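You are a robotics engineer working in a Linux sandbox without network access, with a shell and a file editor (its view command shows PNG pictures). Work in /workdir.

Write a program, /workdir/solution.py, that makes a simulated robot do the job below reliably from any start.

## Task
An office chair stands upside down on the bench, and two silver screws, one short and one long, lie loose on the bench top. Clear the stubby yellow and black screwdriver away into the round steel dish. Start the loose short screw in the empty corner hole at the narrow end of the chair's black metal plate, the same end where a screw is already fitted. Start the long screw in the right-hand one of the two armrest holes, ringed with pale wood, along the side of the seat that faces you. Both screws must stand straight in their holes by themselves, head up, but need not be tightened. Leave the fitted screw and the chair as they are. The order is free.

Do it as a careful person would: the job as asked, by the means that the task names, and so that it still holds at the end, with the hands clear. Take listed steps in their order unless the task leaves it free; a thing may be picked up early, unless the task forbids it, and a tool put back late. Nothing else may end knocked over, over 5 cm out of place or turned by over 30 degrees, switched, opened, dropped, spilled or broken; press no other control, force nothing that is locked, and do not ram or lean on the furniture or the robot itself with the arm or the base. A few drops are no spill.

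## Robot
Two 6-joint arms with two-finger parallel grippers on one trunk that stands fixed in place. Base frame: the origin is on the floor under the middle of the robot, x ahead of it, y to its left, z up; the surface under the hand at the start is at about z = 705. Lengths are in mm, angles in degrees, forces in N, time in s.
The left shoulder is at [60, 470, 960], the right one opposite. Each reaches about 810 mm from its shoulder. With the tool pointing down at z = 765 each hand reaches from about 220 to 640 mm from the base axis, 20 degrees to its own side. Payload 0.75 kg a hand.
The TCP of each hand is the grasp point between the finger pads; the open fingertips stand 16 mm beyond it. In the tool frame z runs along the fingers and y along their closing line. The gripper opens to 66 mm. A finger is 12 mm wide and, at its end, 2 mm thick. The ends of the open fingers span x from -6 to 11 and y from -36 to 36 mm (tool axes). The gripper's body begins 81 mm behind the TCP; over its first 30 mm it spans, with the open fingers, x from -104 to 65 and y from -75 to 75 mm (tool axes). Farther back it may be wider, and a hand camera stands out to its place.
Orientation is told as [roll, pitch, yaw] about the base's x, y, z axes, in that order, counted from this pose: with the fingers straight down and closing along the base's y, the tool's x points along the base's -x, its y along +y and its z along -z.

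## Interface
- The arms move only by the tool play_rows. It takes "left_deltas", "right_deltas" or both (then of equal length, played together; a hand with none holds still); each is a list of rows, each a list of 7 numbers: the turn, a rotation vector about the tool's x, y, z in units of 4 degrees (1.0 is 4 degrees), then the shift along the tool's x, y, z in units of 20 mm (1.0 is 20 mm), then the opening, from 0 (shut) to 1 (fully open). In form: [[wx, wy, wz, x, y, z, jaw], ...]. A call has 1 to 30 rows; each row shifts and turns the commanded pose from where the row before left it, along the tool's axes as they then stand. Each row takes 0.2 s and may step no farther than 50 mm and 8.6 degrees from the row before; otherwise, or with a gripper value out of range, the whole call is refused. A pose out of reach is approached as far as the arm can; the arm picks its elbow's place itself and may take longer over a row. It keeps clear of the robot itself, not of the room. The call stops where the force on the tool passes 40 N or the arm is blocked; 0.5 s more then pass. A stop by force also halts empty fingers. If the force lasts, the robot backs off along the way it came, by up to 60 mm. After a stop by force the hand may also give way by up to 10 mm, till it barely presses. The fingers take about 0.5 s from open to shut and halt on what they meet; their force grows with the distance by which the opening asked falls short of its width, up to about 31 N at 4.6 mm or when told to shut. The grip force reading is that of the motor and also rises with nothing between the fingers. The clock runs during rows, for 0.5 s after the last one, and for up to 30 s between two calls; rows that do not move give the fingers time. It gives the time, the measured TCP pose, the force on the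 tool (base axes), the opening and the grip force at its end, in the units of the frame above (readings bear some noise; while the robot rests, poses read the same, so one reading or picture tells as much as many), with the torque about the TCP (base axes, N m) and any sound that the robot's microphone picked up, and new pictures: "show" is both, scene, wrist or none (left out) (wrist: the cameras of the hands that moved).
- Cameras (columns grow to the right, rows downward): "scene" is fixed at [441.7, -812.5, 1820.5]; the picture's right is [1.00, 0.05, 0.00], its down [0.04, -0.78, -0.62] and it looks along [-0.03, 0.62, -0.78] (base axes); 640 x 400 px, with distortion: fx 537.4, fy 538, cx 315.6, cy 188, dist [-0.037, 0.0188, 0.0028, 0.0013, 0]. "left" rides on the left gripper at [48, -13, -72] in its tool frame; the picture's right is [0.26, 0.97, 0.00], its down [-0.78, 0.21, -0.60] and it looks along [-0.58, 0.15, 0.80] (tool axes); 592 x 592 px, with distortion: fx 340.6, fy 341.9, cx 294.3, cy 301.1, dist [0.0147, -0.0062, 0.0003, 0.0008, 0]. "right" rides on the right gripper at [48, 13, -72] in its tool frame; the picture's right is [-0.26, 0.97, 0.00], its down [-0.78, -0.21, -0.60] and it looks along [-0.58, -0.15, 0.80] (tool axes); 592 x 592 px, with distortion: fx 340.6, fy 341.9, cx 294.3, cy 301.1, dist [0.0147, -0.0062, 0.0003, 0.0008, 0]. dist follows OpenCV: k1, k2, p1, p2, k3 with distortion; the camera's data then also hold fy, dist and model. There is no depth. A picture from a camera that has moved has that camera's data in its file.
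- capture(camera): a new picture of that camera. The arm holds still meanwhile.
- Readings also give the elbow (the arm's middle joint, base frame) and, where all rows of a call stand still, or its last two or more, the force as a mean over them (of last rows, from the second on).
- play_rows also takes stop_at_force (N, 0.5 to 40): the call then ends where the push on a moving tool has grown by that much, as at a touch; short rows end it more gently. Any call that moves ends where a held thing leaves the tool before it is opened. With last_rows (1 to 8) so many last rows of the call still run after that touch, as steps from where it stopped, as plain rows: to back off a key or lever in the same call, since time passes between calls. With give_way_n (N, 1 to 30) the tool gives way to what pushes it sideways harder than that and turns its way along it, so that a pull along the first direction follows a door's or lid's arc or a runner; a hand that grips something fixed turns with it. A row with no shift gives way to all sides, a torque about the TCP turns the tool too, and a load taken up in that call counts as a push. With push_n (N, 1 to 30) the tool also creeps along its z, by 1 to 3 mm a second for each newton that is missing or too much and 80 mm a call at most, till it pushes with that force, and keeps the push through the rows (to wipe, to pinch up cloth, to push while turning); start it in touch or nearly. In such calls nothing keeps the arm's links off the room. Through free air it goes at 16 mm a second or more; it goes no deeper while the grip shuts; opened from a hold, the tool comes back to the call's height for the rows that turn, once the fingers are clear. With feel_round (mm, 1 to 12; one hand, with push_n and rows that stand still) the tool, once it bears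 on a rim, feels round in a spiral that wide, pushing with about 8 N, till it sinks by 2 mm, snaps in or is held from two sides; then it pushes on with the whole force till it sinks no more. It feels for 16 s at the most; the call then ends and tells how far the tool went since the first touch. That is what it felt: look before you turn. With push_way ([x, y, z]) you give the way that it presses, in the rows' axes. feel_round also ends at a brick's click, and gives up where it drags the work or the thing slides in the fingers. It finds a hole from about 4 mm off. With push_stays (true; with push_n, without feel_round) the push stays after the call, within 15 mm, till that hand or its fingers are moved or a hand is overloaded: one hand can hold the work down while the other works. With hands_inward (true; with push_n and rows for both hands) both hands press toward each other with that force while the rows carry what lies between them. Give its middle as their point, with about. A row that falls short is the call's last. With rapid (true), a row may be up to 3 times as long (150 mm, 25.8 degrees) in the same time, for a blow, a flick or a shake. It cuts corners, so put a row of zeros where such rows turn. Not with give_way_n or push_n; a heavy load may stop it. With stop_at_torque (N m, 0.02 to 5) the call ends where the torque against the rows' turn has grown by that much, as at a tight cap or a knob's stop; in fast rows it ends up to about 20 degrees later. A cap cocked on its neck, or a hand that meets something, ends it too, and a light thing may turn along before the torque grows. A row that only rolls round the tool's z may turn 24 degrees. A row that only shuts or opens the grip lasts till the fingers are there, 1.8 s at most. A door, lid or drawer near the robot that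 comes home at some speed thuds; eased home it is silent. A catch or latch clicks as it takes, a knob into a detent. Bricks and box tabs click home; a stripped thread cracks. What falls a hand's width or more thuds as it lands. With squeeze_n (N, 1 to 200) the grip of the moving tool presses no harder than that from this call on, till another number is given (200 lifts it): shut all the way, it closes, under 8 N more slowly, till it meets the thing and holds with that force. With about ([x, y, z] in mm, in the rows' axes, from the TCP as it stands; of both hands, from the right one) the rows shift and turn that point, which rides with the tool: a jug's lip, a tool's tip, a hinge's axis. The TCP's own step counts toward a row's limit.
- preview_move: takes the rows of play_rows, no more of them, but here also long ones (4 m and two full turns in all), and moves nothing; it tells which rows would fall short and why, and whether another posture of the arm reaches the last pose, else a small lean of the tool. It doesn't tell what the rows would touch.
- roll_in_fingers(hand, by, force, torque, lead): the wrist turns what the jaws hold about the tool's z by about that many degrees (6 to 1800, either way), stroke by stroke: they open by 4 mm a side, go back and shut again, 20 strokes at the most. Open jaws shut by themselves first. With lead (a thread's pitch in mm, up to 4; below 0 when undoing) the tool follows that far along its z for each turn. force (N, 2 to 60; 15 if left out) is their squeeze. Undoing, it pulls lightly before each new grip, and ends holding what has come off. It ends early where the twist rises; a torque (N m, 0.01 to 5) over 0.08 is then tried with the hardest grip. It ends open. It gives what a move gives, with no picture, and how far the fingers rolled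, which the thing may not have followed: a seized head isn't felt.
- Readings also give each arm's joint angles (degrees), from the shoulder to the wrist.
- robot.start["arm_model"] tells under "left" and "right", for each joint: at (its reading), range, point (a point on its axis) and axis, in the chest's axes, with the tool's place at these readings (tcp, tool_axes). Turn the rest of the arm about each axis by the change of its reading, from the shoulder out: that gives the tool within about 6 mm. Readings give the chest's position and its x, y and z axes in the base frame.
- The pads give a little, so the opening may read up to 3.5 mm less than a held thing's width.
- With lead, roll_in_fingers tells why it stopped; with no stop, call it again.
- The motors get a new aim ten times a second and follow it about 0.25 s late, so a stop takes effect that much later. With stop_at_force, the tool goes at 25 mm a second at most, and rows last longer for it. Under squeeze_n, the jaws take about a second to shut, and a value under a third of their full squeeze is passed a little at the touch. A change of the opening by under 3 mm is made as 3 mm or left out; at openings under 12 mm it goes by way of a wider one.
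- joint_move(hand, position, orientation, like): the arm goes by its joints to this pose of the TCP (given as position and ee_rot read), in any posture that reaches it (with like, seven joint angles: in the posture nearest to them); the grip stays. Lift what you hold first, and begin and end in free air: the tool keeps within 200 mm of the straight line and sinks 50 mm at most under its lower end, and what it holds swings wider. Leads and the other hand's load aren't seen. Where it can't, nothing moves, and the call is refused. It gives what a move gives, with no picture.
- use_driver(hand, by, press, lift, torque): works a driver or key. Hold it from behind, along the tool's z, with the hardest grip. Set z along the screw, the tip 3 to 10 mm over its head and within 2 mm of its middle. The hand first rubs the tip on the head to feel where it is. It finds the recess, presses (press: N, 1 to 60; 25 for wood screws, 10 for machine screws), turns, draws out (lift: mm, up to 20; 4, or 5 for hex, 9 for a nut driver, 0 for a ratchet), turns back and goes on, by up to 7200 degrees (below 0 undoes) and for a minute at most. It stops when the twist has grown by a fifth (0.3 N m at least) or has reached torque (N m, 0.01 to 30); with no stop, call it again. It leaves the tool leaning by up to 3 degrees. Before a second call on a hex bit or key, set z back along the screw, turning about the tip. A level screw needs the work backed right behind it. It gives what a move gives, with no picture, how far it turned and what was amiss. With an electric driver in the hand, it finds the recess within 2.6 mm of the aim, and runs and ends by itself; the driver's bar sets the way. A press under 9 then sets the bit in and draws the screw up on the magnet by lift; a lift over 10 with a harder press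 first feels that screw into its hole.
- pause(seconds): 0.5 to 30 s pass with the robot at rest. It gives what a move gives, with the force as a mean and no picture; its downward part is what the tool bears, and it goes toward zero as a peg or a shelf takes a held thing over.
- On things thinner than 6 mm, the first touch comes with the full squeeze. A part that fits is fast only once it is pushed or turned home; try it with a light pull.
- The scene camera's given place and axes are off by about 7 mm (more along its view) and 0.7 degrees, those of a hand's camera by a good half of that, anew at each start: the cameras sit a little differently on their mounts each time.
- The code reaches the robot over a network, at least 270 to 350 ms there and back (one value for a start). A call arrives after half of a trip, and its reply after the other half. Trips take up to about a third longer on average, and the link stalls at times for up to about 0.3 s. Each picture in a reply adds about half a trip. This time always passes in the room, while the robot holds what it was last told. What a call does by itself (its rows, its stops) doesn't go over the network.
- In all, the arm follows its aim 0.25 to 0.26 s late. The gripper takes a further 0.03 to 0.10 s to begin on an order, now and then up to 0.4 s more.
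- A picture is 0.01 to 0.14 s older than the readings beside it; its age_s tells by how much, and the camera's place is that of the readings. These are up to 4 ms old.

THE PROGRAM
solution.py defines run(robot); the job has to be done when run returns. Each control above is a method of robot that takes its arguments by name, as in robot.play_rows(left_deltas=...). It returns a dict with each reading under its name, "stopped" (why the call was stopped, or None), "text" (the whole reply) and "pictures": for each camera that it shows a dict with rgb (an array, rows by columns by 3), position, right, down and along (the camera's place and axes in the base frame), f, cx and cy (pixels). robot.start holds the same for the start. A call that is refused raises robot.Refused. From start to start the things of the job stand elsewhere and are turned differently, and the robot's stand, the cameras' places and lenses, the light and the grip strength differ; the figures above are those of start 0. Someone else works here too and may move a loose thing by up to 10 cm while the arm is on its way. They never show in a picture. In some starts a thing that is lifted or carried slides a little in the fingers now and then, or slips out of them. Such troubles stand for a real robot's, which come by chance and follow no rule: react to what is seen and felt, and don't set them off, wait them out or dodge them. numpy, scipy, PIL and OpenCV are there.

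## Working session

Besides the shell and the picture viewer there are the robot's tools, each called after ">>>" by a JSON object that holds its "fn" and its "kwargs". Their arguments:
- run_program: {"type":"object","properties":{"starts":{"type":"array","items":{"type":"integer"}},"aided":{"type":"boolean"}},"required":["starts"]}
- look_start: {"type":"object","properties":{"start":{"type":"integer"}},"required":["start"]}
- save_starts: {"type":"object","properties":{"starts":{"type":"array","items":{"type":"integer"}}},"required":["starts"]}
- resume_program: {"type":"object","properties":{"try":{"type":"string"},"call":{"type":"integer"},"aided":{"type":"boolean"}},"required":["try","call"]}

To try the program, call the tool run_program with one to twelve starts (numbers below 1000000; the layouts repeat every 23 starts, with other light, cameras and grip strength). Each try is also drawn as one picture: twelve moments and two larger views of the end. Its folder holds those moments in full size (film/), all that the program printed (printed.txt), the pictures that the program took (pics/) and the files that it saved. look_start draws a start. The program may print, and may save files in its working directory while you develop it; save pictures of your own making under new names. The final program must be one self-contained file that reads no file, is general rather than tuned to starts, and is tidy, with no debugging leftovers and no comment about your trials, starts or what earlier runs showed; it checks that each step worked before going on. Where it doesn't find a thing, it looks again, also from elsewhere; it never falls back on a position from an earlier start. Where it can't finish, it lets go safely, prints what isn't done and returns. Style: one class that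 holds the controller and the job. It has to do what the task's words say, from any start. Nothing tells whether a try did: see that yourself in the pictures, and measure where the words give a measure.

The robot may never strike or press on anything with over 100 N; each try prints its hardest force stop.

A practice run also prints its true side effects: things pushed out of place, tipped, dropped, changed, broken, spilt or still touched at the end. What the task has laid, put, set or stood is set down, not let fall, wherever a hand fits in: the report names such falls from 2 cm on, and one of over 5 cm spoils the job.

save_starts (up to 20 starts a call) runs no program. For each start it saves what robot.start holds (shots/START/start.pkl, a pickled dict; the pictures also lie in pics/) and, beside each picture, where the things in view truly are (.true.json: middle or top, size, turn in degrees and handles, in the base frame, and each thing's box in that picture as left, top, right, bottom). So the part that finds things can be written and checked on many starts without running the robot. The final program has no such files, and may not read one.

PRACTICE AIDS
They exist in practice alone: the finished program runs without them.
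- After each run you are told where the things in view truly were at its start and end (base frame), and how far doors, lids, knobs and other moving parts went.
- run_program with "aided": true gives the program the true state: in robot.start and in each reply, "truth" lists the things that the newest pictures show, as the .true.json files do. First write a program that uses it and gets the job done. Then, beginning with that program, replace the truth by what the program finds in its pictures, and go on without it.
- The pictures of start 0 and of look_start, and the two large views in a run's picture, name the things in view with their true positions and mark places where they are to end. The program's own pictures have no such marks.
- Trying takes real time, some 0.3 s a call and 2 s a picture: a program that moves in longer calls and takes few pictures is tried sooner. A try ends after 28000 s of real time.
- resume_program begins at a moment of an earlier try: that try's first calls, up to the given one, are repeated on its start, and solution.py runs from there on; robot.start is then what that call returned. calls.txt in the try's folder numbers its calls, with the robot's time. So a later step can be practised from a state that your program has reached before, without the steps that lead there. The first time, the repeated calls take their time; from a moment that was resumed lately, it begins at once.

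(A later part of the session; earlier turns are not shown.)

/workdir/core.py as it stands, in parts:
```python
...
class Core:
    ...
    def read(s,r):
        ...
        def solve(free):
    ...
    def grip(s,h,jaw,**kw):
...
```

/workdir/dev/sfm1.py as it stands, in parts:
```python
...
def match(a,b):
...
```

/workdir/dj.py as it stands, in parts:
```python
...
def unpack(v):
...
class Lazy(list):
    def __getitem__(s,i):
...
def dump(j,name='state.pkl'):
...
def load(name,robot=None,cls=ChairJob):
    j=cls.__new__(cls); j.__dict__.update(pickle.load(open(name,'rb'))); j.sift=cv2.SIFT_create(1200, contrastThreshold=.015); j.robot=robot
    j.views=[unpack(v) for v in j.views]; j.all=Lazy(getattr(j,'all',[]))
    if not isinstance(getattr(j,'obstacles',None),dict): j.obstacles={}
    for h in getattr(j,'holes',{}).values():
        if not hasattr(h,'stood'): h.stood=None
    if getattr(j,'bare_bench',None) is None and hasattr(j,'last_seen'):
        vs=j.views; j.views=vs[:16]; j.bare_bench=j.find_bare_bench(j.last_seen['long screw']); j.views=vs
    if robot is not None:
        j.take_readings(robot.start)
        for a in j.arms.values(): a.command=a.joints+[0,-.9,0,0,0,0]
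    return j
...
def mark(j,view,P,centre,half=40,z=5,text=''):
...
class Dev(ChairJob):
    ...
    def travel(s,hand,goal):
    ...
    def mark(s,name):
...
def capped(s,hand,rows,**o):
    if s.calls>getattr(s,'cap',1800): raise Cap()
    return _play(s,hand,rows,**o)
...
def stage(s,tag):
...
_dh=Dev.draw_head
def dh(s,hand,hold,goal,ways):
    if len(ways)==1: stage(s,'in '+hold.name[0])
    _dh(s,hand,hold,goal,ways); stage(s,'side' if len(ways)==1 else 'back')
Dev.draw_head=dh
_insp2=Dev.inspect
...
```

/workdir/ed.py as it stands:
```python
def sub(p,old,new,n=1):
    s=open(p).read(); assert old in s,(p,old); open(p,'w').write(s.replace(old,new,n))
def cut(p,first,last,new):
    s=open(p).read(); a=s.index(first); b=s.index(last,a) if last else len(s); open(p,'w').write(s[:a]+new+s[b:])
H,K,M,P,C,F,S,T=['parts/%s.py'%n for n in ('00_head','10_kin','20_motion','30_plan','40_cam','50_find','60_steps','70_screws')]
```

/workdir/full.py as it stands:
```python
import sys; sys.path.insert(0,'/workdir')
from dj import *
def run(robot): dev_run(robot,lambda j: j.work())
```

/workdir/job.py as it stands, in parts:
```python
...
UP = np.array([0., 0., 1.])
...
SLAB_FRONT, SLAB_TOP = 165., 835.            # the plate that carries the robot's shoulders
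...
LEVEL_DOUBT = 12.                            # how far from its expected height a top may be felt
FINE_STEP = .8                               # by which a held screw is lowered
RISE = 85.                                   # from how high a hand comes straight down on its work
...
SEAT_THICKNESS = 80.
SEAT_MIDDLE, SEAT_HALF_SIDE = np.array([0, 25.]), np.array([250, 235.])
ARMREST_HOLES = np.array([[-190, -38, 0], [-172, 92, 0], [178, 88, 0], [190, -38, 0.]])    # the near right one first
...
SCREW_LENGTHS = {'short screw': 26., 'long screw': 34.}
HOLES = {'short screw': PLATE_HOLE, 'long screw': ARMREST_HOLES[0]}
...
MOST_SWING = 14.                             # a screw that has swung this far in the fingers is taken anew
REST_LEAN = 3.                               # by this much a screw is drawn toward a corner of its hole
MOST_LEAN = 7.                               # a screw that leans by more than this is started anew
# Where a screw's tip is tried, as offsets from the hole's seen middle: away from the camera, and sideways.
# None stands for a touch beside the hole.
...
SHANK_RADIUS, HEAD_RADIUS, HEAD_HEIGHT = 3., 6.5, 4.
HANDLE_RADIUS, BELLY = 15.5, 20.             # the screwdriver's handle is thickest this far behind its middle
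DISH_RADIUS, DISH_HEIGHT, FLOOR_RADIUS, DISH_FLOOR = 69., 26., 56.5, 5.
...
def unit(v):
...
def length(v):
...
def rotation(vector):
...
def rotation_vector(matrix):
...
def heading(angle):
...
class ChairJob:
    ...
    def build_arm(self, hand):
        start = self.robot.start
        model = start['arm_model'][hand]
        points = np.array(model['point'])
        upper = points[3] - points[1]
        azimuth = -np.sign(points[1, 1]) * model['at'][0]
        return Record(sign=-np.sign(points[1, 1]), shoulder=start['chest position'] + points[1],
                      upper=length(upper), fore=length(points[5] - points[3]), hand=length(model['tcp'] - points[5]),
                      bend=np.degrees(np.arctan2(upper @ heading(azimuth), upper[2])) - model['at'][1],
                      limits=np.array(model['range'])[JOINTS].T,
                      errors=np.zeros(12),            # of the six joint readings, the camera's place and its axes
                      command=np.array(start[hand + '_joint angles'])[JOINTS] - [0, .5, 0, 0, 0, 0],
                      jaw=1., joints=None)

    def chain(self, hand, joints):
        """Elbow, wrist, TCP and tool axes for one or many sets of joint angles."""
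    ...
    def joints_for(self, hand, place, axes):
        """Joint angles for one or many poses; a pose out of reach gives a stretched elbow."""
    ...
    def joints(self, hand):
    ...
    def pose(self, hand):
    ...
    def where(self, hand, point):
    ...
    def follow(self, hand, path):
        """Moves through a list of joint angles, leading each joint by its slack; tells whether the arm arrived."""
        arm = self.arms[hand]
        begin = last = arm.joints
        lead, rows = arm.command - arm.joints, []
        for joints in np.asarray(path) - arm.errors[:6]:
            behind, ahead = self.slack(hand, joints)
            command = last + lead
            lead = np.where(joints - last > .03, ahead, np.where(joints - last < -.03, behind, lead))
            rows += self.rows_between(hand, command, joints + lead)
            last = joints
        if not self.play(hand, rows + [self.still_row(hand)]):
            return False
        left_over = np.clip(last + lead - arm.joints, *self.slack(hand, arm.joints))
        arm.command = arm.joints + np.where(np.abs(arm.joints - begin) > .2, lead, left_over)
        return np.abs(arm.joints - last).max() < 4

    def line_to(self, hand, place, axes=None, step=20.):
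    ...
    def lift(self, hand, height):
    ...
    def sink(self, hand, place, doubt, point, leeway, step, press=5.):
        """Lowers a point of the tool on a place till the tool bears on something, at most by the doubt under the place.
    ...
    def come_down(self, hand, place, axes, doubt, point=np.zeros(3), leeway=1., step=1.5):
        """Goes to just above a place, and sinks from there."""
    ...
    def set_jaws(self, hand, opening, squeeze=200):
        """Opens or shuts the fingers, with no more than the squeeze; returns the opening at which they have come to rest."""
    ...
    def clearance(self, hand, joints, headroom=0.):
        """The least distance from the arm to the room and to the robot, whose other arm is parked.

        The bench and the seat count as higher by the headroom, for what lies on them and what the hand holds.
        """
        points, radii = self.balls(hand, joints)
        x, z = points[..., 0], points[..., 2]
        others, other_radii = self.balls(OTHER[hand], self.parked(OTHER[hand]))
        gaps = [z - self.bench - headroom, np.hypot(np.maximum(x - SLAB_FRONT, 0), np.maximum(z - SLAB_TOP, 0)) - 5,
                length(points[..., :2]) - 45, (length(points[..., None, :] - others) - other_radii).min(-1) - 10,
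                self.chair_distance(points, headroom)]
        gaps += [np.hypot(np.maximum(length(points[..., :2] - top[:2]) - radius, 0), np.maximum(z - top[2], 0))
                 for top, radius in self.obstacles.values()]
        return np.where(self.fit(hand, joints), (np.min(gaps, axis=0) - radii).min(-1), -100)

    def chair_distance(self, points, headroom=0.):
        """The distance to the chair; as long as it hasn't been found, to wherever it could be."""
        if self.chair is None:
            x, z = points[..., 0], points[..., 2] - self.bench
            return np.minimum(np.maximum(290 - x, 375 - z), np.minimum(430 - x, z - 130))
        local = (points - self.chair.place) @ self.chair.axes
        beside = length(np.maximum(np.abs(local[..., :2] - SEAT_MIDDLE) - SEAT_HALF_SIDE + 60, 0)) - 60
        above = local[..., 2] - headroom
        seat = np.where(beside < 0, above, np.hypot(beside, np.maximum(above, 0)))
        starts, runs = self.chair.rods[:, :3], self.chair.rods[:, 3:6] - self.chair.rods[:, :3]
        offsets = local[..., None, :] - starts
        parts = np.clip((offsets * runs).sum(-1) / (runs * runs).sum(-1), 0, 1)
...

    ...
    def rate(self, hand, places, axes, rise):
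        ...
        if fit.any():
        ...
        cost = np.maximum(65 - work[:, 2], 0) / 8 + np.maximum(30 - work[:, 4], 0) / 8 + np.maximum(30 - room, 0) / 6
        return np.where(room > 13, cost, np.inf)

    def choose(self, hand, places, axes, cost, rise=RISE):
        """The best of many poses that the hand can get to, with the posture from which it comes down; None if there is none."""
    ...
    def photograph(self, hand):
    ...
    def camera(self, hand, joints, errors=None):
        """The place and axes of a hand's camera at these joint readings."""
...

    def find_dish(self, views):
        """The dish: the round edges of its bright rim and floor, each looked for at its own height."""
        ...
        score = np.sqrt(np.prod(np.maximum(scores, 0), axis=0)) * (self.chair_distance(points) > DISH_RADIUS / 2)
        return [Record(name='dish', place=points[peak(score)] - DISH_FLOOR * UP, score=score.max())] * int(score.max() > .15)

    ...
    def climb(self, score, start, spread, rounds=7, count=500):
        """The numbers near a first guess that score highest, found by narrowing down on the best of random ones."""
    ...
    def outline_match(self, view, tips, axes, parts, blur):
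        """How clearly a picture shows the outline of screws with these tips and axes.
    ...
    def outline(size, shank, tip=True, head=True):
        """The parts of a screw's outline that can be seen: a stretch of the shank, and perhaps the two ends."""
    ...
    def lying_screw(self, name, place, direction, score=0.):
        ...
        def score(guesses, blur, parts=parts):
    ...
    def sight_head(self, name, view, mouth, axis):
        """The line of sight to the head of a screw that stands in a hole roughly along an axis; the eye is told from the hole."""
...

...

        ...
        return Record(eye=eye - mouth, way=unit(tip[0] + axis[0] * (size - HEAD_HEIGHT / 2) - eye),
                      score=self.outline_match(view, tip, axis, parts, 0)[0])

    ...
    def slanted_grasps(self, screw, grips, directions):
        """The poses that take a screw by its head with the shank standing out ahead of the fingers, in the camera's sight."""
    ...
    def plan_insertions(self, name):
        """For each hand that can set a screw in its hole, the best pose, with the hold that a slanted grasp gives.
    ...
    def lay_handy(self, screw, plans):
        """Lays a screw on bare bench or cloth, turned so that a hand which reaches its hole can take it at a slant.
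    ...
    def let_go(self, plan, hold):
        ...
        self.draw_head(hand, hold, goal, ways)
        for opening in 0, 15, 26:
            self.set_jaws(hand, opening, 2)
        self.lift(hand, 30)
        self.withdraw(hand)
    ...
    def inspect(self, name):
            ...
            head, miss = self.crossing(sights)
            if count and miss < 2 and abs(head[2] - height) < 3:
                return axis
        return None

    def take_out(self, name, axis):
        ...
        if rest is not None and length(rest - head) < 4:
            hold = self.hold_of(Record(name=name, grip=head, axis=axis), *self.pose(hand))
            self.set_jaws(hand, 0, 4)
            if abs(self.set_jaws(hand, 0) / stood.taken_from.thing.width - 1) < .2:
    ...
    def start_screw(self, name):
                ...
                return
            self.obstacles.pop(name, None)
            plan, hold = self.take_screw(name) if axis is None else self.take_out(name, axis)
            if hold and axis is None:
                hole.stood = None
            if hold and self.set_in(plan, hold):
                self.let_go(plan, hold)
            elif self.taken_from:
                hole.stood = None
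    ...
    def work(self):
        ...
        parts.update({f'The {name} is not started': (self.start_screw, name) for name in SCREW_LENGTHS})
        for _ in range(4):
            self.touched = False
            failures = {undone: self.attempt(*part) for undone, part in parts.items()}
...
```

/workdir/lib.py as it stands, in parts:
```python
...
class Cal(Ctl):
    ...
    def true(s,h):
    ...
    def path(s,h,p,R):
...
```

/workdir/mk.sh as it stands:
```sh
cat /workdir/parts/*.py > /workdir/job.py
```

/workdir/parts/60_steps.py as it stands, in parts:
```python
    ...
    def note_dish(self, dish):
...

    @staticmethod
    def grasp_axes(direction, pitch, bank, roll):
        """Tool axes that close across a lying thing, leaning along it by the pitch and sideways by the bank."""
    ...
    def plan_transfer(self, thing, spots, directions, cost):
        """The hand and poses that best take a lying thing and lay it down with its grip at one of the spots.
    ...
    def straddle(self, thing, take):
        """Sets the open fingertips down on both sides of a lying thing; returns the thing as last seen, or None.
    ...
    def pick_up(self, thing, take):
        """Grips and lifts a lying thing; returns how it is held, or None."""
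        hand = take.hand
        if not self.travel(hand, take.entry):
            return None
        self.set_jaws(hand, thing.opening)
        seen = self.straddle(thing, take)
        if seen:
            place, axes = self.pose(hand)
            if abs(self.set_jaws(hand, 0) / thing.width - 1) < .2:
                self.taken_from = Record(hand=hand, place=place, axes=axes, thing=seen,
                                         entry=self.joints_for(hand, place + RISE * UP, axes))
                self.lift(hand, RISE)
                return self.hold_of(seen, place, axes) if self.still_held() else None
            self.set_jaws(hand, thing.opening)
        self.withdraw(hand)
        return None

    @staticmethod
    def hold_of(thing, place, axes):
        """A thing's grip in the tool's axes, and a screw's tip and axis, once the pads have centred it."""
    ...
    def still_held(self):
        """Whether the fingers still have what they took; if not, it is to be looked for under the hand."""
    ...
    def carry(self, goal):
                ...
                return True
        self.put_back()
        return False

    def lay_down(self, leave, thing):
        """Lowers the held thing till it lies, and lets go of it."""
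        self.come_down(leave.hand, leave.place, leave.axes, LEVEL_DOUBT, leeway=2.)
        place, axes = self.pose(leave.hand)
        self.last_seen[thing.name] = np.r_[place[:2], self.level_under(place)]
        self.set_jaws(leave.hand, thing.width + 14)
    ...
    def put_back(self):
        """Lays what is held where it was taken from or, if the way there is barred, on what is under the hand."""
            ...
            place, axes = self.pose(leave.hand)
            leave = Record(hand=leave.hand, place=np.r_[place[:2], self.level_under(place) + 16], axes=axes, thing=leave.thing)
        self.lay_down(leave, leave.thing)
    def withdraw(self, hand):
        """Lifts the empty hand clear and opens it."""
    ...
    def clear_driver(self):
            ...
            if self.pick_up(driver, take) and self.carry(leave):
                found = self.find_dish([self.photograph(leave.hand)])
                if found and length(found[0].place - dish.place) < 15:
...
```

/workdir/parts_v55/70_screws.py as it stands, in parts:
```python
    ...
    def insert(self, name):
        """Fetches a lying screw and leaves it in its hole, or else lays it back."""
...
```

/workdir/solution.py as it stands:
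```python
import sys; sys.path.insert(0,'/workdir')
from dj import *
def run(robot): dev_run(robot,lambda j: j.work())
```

```bash
cd /workdir; cat > t99.py <<'E'
import re,glob
from dj import *
data=[]
for r in sorted(glob.glob('runs/06[1-3]_*')):
    L=open(r+'/log.txt').read().split('\n'); j=load(r+'/state.pkl'); calls=np.array([v.call for v in list.__iter__(j.all)])
    for l in L:
        l=l.strip(); m=re.match(r'>inspect (\w+ screw) @(\d+)',l)
        if m: name,c0=m[1],int(m[2])
        m=re.match(r'inspect = \[(.*?)\] @(\d+)',l)
        if m:
            ns=np.flatnonzero((calls>c0)&(calls<=int(m[2]))); vs=[list.__getitem__(j.all,n) for n in ns]
            t=[t for v in vs for t in v.truth or [] if t['name']==name and t['centre'][2]>783]
            if not t or len(vs)!=3: continue
            looks=j.holes[name].looks
            pl=[min((k for k in looks if k.hand==v.hand),key=lambda k:np.abs(k.posture-v.joints-v.errors[:6]).max()).place for v in vs]
            data.append((r,name,vs,pl,t[-1],np.array([float(x) for x in m[1].split(',')])))
pickle.dump(data,open('insp3.pkl','wb')); print(len(data))
E
python3 t99.py; cat > t100.py <<'E'
from dj import *
data=pickle.load(open('insp3.pkl','rb')); last=None; out=[]
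def sight(self,name,view,mouth,axis):
        size, depth = SCREW_LENGTHS[name], self.holes[name].depth
        parts = self.outline(size, (depth + 1.5, size - 7), tip=False)
        eye, middle = self.camera(view.hand, view.joints)[0], mouth + axis * (size / 2 - depth)
        across = unit(np.cross(axis, middle - eye))
        def moved(guesses):
            axes = unit(axis + np.tan(np.radians(guesses[..., 2:])) * across)
            return middle + guesses[..., :2] @ [across, axis] - axes * size / 2, axes
        rough = self.climb(lambda guesses: self.outline_match(view, *moved(guesses), parts, .8), np.zeros(3), [2, 2.5, 8], 4, 1000)
        fit = self.climb(lambda guesses: self.outline_match(view, *moved(guesses), parts, 0), rough, [.5, .7, 2], 5, 300)
        tip, ax = moved(fit[None])
        return Record(eye=eye - mouth, way=unit(tip[0] + ax[0] * (size - HEAD_HEIGHT / 2) - eye), normal=unit(np.cross(ax[0],tip[0]-eye)),
                      foot=(tip[0]+ax[0]*depth-mouth)@across, score=self.outline_match(view, tip, ax, parts, 0)[0])
for r,name,vs,pl,t,ax in data:
    if r!=last: j=load(r+'/state.pkl'); last=r
    ss=[sight(j,name,unpack(Record(**v.__dict__)),p,unit(ax)) for v,p in zip(vs,pl)]
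    N=np.array([s.normal for s in ss]); a=np.linalg.lstsq(N[:,:2],-N[:,2])[0]; res=np.degrees(np.abs(N[:,:2]@a+N[:,2]).max())
    own=np.degrees(np.arctan(a)); old=np.degrees(ax[:2]); out.append((r,name,t['tilt'],old,own,res,[s.foot for s in ss]))
    print(r[5:],name[0],'t%d'%t['tilt'],'old %.1f own %.1f mean %.1f'%(length(old),length(own),length(old+own)/2),old.round(1),own.round(1),'res %.1f'%res,'foot',np.round([s.foot for s in ss],1))
pickle.dump(out,open('insp3_out.pkl','wb'))
E
python3 t100.py > o.txt; python3 - <<'E'
import pickle,numpy as np
o=pickle.load(open('/workdir/insp3_out.pkl','rb'))
for nm in ('short screw','long screw'):
  for lo,hi in ((0,8),(9,30)):
    s=[x for x in o if x[1]==nm and lo<=x[2]<=hi]
    for w in (0,.3,.5,.7,1):
        e=np.array([np.linalg.norm((1-w)*x[3]+w*x[4])-x[2] for x in s]); print(nm,lo,hi,len(s),w,'mean %.1f sd %.1f min %.1f max %.1f'%(e.mean(),e.std(),e.min(),e.max()))
E
```

```text
99
short screw 0 8 32 0 mean 1.0 sd 1.2 min -2.4 max 3.0
short screw 0 8 32 0.3 mean 0.5 sd 1.2 min -2.0 max 3.0
short screw 0 8 32 0.5 mean 0.2 sd 1.4 min -2.6 max 3.3
short screw 0 8 32 0.7 mean -0.0 sd 1.7 min -4.0 max 3.7
short screw 0 8 32 1 mean -0.1 sd 2.3 min -5.9 max 5.1
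short screw 9 30 29 0 mean -0.4 sd 1.2 min -4.1 max 1.6
short screw 9 30 29 0.3 mean -0.8 sd 1.1 min -3.6 max 1.3
short screw 9 30 29 0.5 mean -1.1 sd 1.2 min -3.4 max 1.0
short screw 9 30 29 0.7 mean -1.3 sd 1.4 min -4.7 max 1.1
short screw 9 30 29 1 mean -1.5 sd 1.9 min -6.7 max 3.4
long screw 0 8 18 0 mean 1.4 sd 1.6 min -0.3 max 5.5
long screw 0 8 18 0.3 mean 1.0 sd 1.2 min -0.6 max 3.7
long screw 0 8 18 0.5 mean 0.8 sd 1.1 min -0.9 max 3.0
long screw 0 8 18 0.7 mean 0.6 sd 1.3 min -1.2 max 4.0
long screw 0 8 18 1 mean 0.5 sd 1.9 min -1.6 max 5.7
long screw 9 30 20 0 mean -0.7 sd 1.2 min -2.6 max 1.8
long screw 9 30 20 0.3 mean -0.8 sd 1.0 min -2.2 max 1.4
long screw 9 30 20 0.5 mean -0.8 sd 0.9 min -2.0 max 1.5
long screw 9 30 20 0.7 mean -0.8 sd 1.0 min -2.8 max 1.7
long screw 9 30 20 1 mean -0.8 sd 1.3 min -3.7 max 2.2
```

```bash
cd /workdir; cat si2.sh; sh si2.sh runs/063_start81 158 376; sh si2.sh runs/063_start81 656 911
```

```text
# compact view of set_in between calls
python3 - "$@" <<'P'
import sys,re
lo,hi=int(sys.argv[2]),int(sys.argv[3]); call=0; out=''
for l in open(sys.argv[1]+'/log.txt'):
    m=re.search(r'@(\d+)',l); call=int(m.group(1)) if m else call; l=l.strip()
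    if not lo<=call<=hi: continue
    if l.startswith('hover'): out+='\n@%d v%s'%(call,re.search(r'(\d+)>|None',l).group(0).strip('>'))
    elif l.startswith('find_tip'): clar=l.split('], ')[1][:4]
    elif l.startswith('HOLD'): out+=' '+clar+' '+l.split()[1]+' '+('t'+l.split()[5] if 'true' in l else '')
    elif l.startswith('find_hole'): out+=' hole '+(re.search(r'place=(.*)}',l).group(1).replace('score=','') if 'place' in l else 'None')
    elif l.startswith('sink['):
        a=re.findall(r'\[([-\d.,]+)\]',l)
        if len(a)==2:
            p,q=[[float(x) for x in s.split(',')] for s in a]; out+=' sink %s'%[round(y-x,1) for x,y in zip(p,q)]
    elif l.startswith(('set_in =','!!')): out+=' '+l[:30]
print(out)
P

@164 v31 0.32 [21.5,1.3,28.1] t7 hole [592.,27.7,783.5] 1.52 sink [-1.1, -0.9, -1.5]
@214 v34 0.33 [21.3,1.9,28.1] t6 hole [594.5,27.3,782.] 1.22 sink [1.4, -0.4, -1.0]
@254 v37 0.32 [21.5,2.3,27.9] t5 hole [594.7,27.1,782.] 1.20 sink [0.4, 0.9, -0.8]
@292 v40 0.30 [20.8,3.,28.5] t7 hole [594.5,27.3,782.] 1.25 sink [0.1, -0.6, -0.8]
@325 v43 0.31 [21.2,4.9,27.6] t10 hole [594.9,26.9,782.] 1.42
@332 v46 0.33 [20.4,5.5,28.3] t7 hole [595.1,26.9,782.] 1.31
@339 v49 0.29 [20.,5.6,28.7] t5 hole [594.7,27.1,782.] 1.57 sink [0.7, 0.2, -0.6]
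@375 v52 0.32 [20.2,6.3,28.2] t6 set_in = False @376 329s

@662 v85 0.36 [20.3,-1.1,29.] t2 hole [594.8,26.8,781.4] 1.30 sink [0.8, -1.3, 1.0]
@702 v88 0.38 [20.5,-1.2,28.9] t3 hole [593.4,28.1,782.4] 1.40 sink [0.3, 0.3, -0.4]
@734 v91 0.38 [20.6,-1.3,28.7] t4 hole [593.2,28.7,782.4] 1.30 sink [0.3, -0.5, -0.3]
@776 v94 0.36 [20.6,-1.3,28.7] t4 hole [593.4,28.7,782.4] 1.34 sink [0.4, 0.5, 0.1]
@814 v97 0.40 [20.7,-1.3,28.6] t5 hole [593.6,28.5,782.4] 1.39 sink [-1.0, -0.1, 0.2]
@864 v100 0.38 [22.4,-1.7,26.4] t4 hole [593.6,28.8,782.6] 1.46
@871 v103 0.37 [22.9,-1.8,25.7] t10 hole [593.4,29.,782.6] 1.50 sink [-2.9, -3.2, 0.6]
@910 vNone 0.22 [22.9,-1.8,25.7] t21 set_in = False @911 414s
```

```bash
cd /workdir; cat > t101.py <<'E'
from dj import *
j=load('runs/063_start81/state.pkl'); ims=[]
for n,h in ((34,[594.5,27.3,782]),(40,[594.5,27.3,782]),(88,[593.4,28.1,782.4]),(94,[593.4,28.7,782.4])):
    v=j.all[n]; h=np.array(h,float); a=np.arange(0,360,15)
    P=np.r_[h-3*UP+3.6*heading(a), h+4*heading(a)+np.sign(heading(a)@j.chair.axes[:,1])[:,None]*3*j.chair.axes[:,1]]
    ims.append(np.vstack([mark(j,v,P[:0],h+4*UP,40,6,str(n)),mark(j,v,P,h+4*UP,40,6,str(n))]))
im=np.hstack(ims); cv2.imwrite('v.png',np.uint8(255*(im/255.)**.6))
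E
python3 t101.py
```

```text
(no output)
```

View /workdir/v.png

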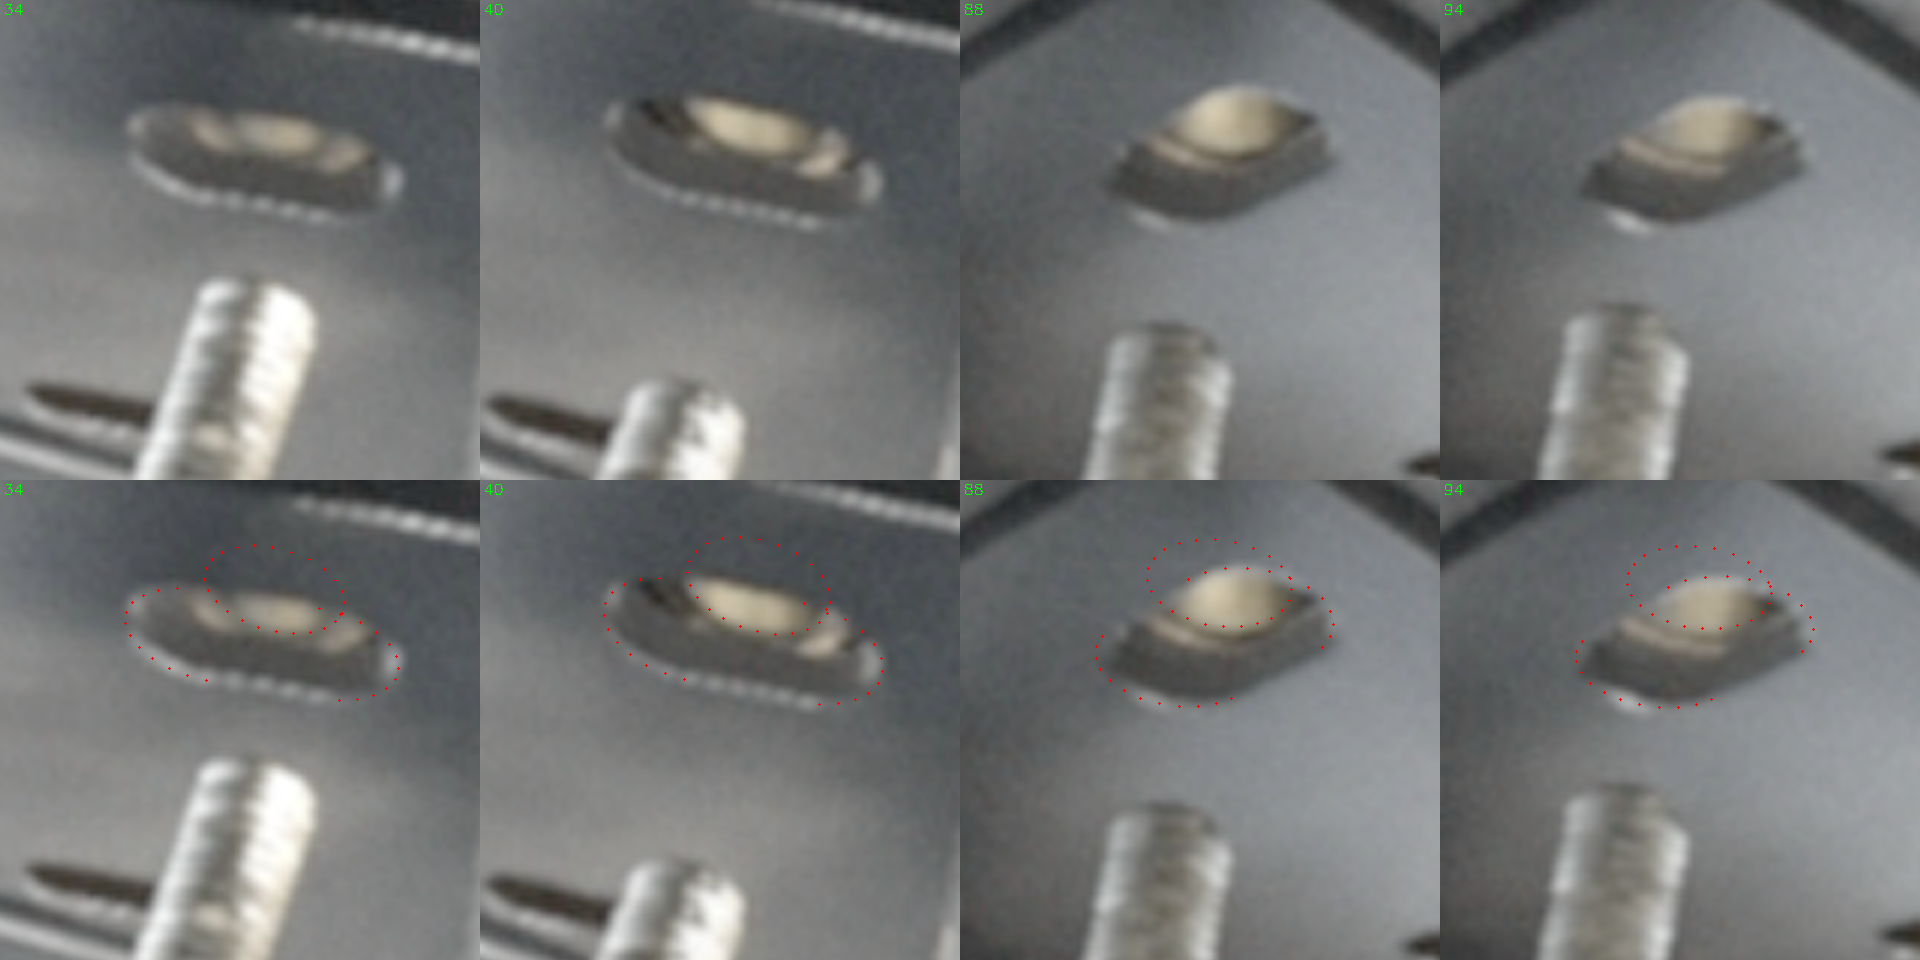

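```bash
cd /workdir; rm -rf parts_v63; cp -r parts parts_v63; python3 - <<'E'
from ed import *
# seat outline and slab margin
sub(H,"SEAT_MIDDLE, SEAT_HALF_SIDE = np.array([0, 25.]), np.array([250, 235.])","SEAT_MIDDLE, SEAT_HALF_SIDE, SEAT_CORNER, SEAT_TAPER = np.array([0, 25.]), np.array([242, 235.]), 80., .065")
sub(P,"""        beside = length(np.maximum(np.abs(local[..., :2] - SEAT_MIDDLE) - SEAT_HALF_SIDE + 60, 0)) - 60
""","""        flat = local[..., :2] - SEAT_MIDDLE
        beside = length(np.maximum(np.abs(flat) + flat[..., 1:] * [SEAT_TAPER, 0] - SEAT_HALF_SIDE + SEAT_CORNER, 0)) - SEAT_CORNER
""")
sub(P,"np.maximum(z - SLAB_TOP, 0)) - 5,","np.maximum(z - SLAB_TOP, 0)) - 20,")
# arrival judged by the pose
sub(M,"""        return np.abs(arm.joints - last).max() < 4
""","""        places, axes = self.chain(hand, np.array([arm.joints, last]))[2:]
        return length(places[0] - places[1]) < 30 and length(rotation_vector(axes[0].T @ axes[1])) < 6
""")
# setbacks
sub(K,"jaw=1., joints=None)","setbacks=np.zeros((0, 6)),      # postures in which something has failed\n                      jaw=1., joints=None)")
sub(P,"""        return np.where(room > 13, cost, np.inf)
""","""        cost += 2.5 * (np.abs(entry[:, None] - self.arms[hand].setbacks).max(-1) < 20).sum(-1)
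        return np.where(room > 13, cost, np.inf)

    def note_setback(self, plan):
        \"\"\"Makes the postures near one in which something has failed count as more awkward.\"\"\"
        self.arms[plan.hand].setbacks = np.vstack([self.arms[plan.hand].setbacks, plan.entry])
""")
cut(S,"        hand = take.hand\n        if not self.travel(hand, take.entry):","    @staticmethod\n    def hold_of","""        hand = take.hand
        if self.travel(hand, take.entry):
            self.set_jaws(hand, thing.opening)
            seen = self.straddle(thing, take)
            place, axes = self.pose(hand)
            if seen and abs(self.set_jaws(hand, 0) / thing.width - 1) < .2:
                self.taken_from = Record(hand=hand, place=place, axes=axes, thing=seen,
                                         entry=self.joints_for(hand, place + RISE * UP, axes))
                self.lift(hand, RISE)
                return self.hold_of(seen, place, axes) if self.still_held() else None
            self.set_jaws(hand, thing.opening)
            self.withdraw(hand)
        self.note_setback(take)
        return None

""")
sub(S,"""        self.put_back()
        return False

    def lay_down""","""        self.note_setback(goal)
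        self.put_back()
        return False

    def lay_down""")
cut(S,'        """Lowers the held thing till it lies',"        place, axes = self.pose(leave.hand)\n        self.last_seen","""        \"\"\"Lowers the held thing till it lies, farther from the slab if the hand is held up, and lets go of it.\"\"\"
        for shift in 0, 15, 30:
            rest = self.come_down(leave.hand, leave.place + [shift, 0, 0], leave.axes, LEVEL_DOUBT, leeway=2.)
            if rest is not None and rest[2] < leave.place[2] + LEVEL_DOUBT:
                break
            self.note_setback(leave)
            self.lift(leave.hand, 20)
""")
sub(S,"axes=axes, thing=leave.thing)","axes=axes,\n                           entry=self.joints(leave.hand), thing=leave.thing)")
# dish seen past the held driver
sub(F,"def find_dish(self, views):","def find_dish(self, views, clarity=.15):")
sub(F,"int(score.max() > .15)","int(score.max() > clarity)")
sub(S,"self.find_dish([self.photograph(leave.hand)])","self.find_dish([self.photograph(leave.hand)], .07)")
# release
sub(H,"REST_LEAN = 3. ","REST_LEAN = 2.4")
sub(H,"MOST_LEAN = 7. ","MOST_LEAN = 8. ")
sub(H,"# Where a screw's tip is tried","DRAG = 3.5                                   # by this much a screw's head tips away from the hand as it is drawn out of its hole\nTIME_ALLOWED = 7000.                         # seconds, after which nothing more is begun\n# Where a screw's tip is tried")
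sub(T,"""        for opening in 0, 15, 26:
            self.set_jaws(hand, opening, 2)
""","""        self.sink(hand, goal + (SCREW_LENGTHS[hold.name] - HEAD_HEIGHT / 2 - hole.depth + .6) * UP, 0, hold.grip, .5, FINE_STEP)
        self.set_jaws(hand, 26, 4)
""")
sub(T,"""            hold = self.hold_of(Record(name=name, grip=head, axis=axis), *self.pose(hand))
""","""            hold = self.hold_of(Record(name=name, grip=head, axis=rotation(DRAG * unit(np.cross(UP, axes[:, 2]))) @ axis), *self.pose(hand))
""")
sub(T,"""                hole.stood = None
                self.lift(plan.hand, RISE)
""","""                hole.stood = None
                self.note_setback(plan)
                self.lift(plan.hand, RISE)
""")
sub(T,"""            self.obstacles.pop(name, None)
            plan, hold""","""            if self.reply['clock'] > TIME_ALLOWED:
                break
            self.obstacles.pop(name, None)
            plan, hold""")
sub(T,"for _ in range(4):\n            self.touched = False","for _ in range(6):\n            self.touched = False")
# inspection: the head's place and the shank's own slope
sub(F,"""                      score=self.outline_match(view, tip, axis, parts, 0)[0])""","""                      normal=unit(np.cross(axis[0], tip[0] - eye)), score=self.outline_match(view, tip, axis, parts, 0)[0])""")
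sub(T,"""            if count and miss < 2 and abs(head[2] - height) < 3:
                return axis
""","""            if count and miss < 2 and abs(head[2] - height) < 3:
                normals = np.array([sight.normal for sight in sights])
                return unit(axis + np.r_[np.linalg.solve(normals.T[:2] @ normals[:, :2] + 2 * np.eye(2), -normals.T[:2] @ normals @ axis), 0])
""")
E
sh mk.sh; python3 - <<'E'
import sys; sys.path.insert(0,'/workdir')
from dj import *
print(rotation(3.5*unit(np.cross(UP,np.array([.7,0,-.7]))))@UP)
data=pickle.load(open('insp3.pkl','rb')); last=None; E={}
for r,name,vs,pl,t,ax in data[::2]:
    if r!=last: j=load(r+'/state.pkl'); last=r
    ss=[j.sight_head(name,unpack(Record(**v.__dict__)),p,unit(ax)) for v,p in zip(vs,pl)]
    normals=np.array([s.normal for s in ss]); axis=unit(ax)
    a=unit(axis + np.r_[np.linalg.solve(normals.T[:2] @ normals[:, :2] + 2 * np.eye(2), -normals.T[:2] @ normals @ axis), 0])
    E.setdefault((name,t['tilt']>8),[]).append((np.degrees(length(ax[:2]))-t['tilt'],np.degrees(length(a[:2]))-t['tilt']))
for k,v in E.items(): print(k,np.mean(v,0),np.std(v,0))
E
```

```text
[0.06 0.   1.  ]
('short screw', False) [0.59 0.49] [1.34 1.3 ]
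('short screw', True) [-0.58 -0.96] [1.31 1.23]
('long screw', True) [-0.44 -0.56] [1.14 1.  ]
('long screw', False) [1.71 1.06] [1.86 1.32]
```

```bash
cd /workdir; cat > t102.py <<'E'
import json,glob
from dj import *
lay={}
for L,ns,r in (('A',(0,3,7,15),'063_start69'),('B',(1,8),'063_start77'),('C',(2,6,11,12,16,18,19,22),'063_start81'),('D',(9,10,13,21),'063_start79'),('E',(4,17),'063_start73'),('F',(5,14,20),'062_start5')):
    for n in ns: lay[n]=(L,r)
class Done(Exception): pass
for n in sorted(lay,key=lambda n:lay[n]):
    L,r=lay[n]; j=load(sorted(glob.glob('runs/%s/at_c3?.pkl'%r))[0]); T={}
    for a in j.arms.values(): a.setbacks=np.zeros((0,6))
    for f in glob.glob('shots/%d/pics/*.true.json'%n):
        d=json.load(open(f))
        for t in (d if isinstance(d,list) else d.get('things',d)):
            if 'centre' not in t or abs(t['centre'][2]-779)>1.5: T[t['name']]=t
    dish=np.r_[T['screw dish']['centre'][:2],705.]; d=T['stubby screwdriver']; out='%s %2d dish %s'%(L,n,dish[:2])
    j.obstacles.pop('dish',None)
    for flip in (0,180):
        p=np.r_[d['centre'][:2],785.]; drv=Record(name='screwdriver',place=p,heading=d['yaw']+flip,grip=p+15.5*UP,bank=24.,opening=54.,width=31.)
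        dirs=np.arange(0.,360,15); spots=dish+(DISH_FLOOR+HANDLE_RADIUS)*UP-.8*BELLY*heading(dirs)
        try: a,b=j.plan_transfer(drv,spots,dirs,np.zeros(len(spots))); out+=' drv %s %.1f+%.1f'%(a.hand[0],a.cost,b.cost)
        except RuntimeError: out+=' drv FAIL'
    j.note_dish(Record(place=dish))
    for name,hole in (('short screw','near left plate hole'),('long screw','near right armrest hole')):
        j.holes[name]=Record(place=np.array(T[hole]['top'])+(5+HOLES[name][2])*UP,depth=5+HOLES[name][2])
        plans=j.plan_insertions(name); s=T[name]; j.last_seen[name]=np.r_[s['centre'][:2],705.]
        screw=j.lying_screw(name,np.r_[s['centre'][:2],705.],s['yaw'])
        tk=[j.choose(p.hand,*j.slanted_grasps(screw,screw.grip[None],np.array([screw.heading])),np.zeros(1)) for p in plans]
        out+=' | %s %s take %s'%(name[0],['%s%.1f'%(p.hand[0],p.cost) for p in plans],['%.1f'%t.cost if t else '-' for t in tk])
        if not any(t and t.cost<4 for t in tk):
            def pu(screw,take): j.tk=take; return True
            def ca(leave): j.lv=leave; raise Done()
            j.pick_up,j.carry=pu,ca
            try: j.lay_handy(screw,plans)
            except Done: out+=' handy %s %.1f -> %s %.1f'%(j.tk.hand[0],j.tk.cost,j.lv.place.round(),j.lv.cost)
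            except RuntimeError: out+=' handy FAIL'
    print(out,flush=True)
E
timeout 560 python3 t102.py
```

```text
A  0 dish [ 298. -227.] drv r 4.0+0.0 drv r 4.0+0.0 | s ['l2.2'] take ['-'] handy l 1.5 -> [342. 159. 721.] 6.0 | l ['r1.0', 'l1.7'] take ['-', '2.8']
A  3 dish [274. -54.] drv r 4.0+0.0 drv r 4.0+0.0 | s ['l2.2'] take ['-'] handy l 1.5 -> [342. 159. 721.] 6.0 | l ['r1.0', 'l1.7'] take ['-', '2.8']
A  7 dish [ 310. -176.] drv r 4.0+0.0 drv r 4.0+0.0 | s ['l2.2'] take ['-'] handy l 1.5 -> [342. 159. 721.] 6.0 | l ['r1.0', 'l1.7'] take ['-', '2.8']
A 15 dish [ 312. -184.] drv r 4.0+0.0 drv r 4.0+0.0 | s ['l2.2'] take ['-'] handy l 1.5 -> [342. 159. 721.] 6.0 | l ['r1.0', 'l1.7'] take ['-', '2.8']
B  1 dish [ 264. -156.] drv r 3.0+0.0 drv r 3.0+0.0 | s ['l1.3'] take ['-'] handy l 1.7 -> [302. 160. 721.] 5.0 | l ['l0.9', 'r1.0'] take ['3.1', '-']
B  8 dish [ 248. -111.] drv r 3.9+0.0 drv r 3.0+0.9 | s ['l1.3'] take ['-'] handy l 1.7 -> [302. 160. 721.] 5.0 | l ['l0.9', 'r1.0'] take ['3.1', '-']
C  2 dish [ 247. -211.] drv r 3.0+0.0 drv r 3.5+0.0 | s ['l1.8', 'r3.5'] take ['-', '-'] handy l 2.1 -> [286. 122. 723.] 5.3 | l ['r1.0', 'l2.2'] take ['-', '3.4']
C  6 dish [ 238. -198.] drv r 3.0+0.2 drv r 3.5+0.2 | s ['l1.8', 'r3.5'] take ['-', '-'] handy l 2.1 -> [286. 122. 723.] 5.3 | l ['r1.0', 'l2.2'] take ['-', '3.4']
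C 11 dish [ 263. -283.] drv r 3.0+0.0 drv r 3.0+0.0 | s ['l1.8', 'r3.5'] take ['-', '-'] handy l 2.1 -> [286. 122. 723.] 5.3 | l ['r1.0', 'l2.2'] take ['-', '3.4']
C 12 dish [ 259. -157.] drv r 2.2+0.0 drv r 2.2+0.0 | s ['l1.8', 'r3.5'] take ['-', '-'] handy l 2.1 -> [286. 122. 723.] 5.3 | l ['r1.0', 'l2.2'] take ['-', '3.4']
C 16 dish [ 259. -158.] drv r 2.2+0.0 drv r 2.2+0.0 | s ['l1.8', 'r3.5'] take ['-', '-'] handy l 2.1 -> [286. 122. 723.] 5.3 | l ['r1.0', 'l2.2'] take ['-', '3.4']
C 18 dish [ 256. -136.] drv r 2.2+0.0 drv r 2.2+0.0 | s ['l1.8', 'r3.5'] take ['-', '-'] handy l 2.1 -> [286. 122. 723.] 5.3 | l ['r1.0', 'l2.2'] take ['-', '3.4']
C 19 dish [ 245. -172.] drv r 3.0+0.0 drv r 3.5+0.0 | s ['l1.8', 'r3.5'] take ['-', '-'] handy l 2.1 -> [286. 122. 723.] 5.3 | l ['r1.0', 'l2.2'] take ['-', '3.4']
C 22 dish [ 254. -266.] drv r 3.0+0.0 drv r 2.2+0.9 | s ['l1.8', 'r3.5'] take ['-', '-'] handy l 2.1 -> [286. 122. 723.] 5.3 | l ['r1.0', 'l2.2'] take ['-', '3.4']
D  9 dish [ 249. -186.] drv r 4.0+0.8 drv r 3.9+0.0 | s ['r2.5', 'l3.2'] take ['-', '-'] handy l 1.5 -> [291. 105. 721.] 6.7 | l ['r1.0'] take ['-'] handy r 1.5 -> [258.  -8. 721.] 5.3
D 10 dish [ 264. -198.] drv r 3.9+0.0 drv r 3.8+0.0 | s ['r2.5', 'l3.2'] take ['-', '-'] handy l 1.5 -> [291. 105. 721.] 6.7 | l ['r1.0'] take ['-'] handy r 1.5 -> [258.  -8. 721.] 5.4
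D 13 dish [ 256. -169.] drv r 4.0+0.0 drv r 3.8+0.0 | s ['r2.5', 'l3.2'] take ['-', '-'] handy l 1.5 -> [291. 105. 721.] 6.7 | l ['r1.0'] take ['-'] handy l 1.5 -> [298. 142. 721.] 6.4
D 21 dish [ 253. -228.] drv r 4.0+0.4 drv r 3.9+0.0 | s ['r2.5', 'l3.2'] take ['-', '-'] handy l 1.5 -> [291. 105. 721.] 6.7 | l ['r1.0'] take ['-'] handy r 1.5 -> [282. -15. 721.] 4.7
E  4 dish [303. -51.] drv l 7.9+0.0 drv l 7.9+0.0 | s ['l1.3'] take ['-'] handy l 1.7 -> [368. 279. 721.] 5.1 | l ['r0.9', 'l1.0'] take ['-', '2.2']
E 17 dish [291.  39.] drv l 7.9+0.0 drv l 7.9+0.0 | s ['l1.3'] take ['-'] handy l 1.7 -> [368. 279. 721.] 5.1 | l ['r0.9', 'l1.0'] take ['-', '2.2']Traceback (most recent call last):
  File "/workdir/t102.py", line 8, in <module>
    L,r=lay[n]; j=load(sorted(glob.glob('runs/%s/at_c3?.pkl'%r))[0]); T={}
                       ~~~~~~~~~~~~~~~~~~~~~~~~~~~~~~~~~~~~~~~~~^^^
IndexError: list index out of range
```

```bash
cd /workdir; python3 - <<'E'
from ed import *
sub('dj.py',"    _dh(s,hand,hold,goal,ways); stage(s,'side' if len(ways)==1 else 'back')\nDev.draw_head=dh","""    _dh(s,hand,hold,goal,ways); s.opening_next=len(ways)==2
Dev.draw_head=dh
_sj=Dev.set_jaws
def sj(s,hand,opening,*a):
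    if getattr(s,'opening_next',0): s.opening_next=False; stage(s,'floor')
    return _sj(s,hand,opening,*a)
Dev.set_jaws=sj""")
sub('dj.py',"getattr(s,'cap',1800)","getattr(s,'cap',2400)")
sub('dj.py',"    if getattr(j,'bare_bench',None) is None","    for a in j.arms.values():\n        if not hasattr(a,'setbacks'): a.setbacks=np.zeros((0,6))\n    if getattr(j,'bare_bench',None) is None")
E
cp full.py solution.py; python3 -c "import dj"; python3 -m pyflakes job.py 2>/dev/null
```

```text
(no output)
```

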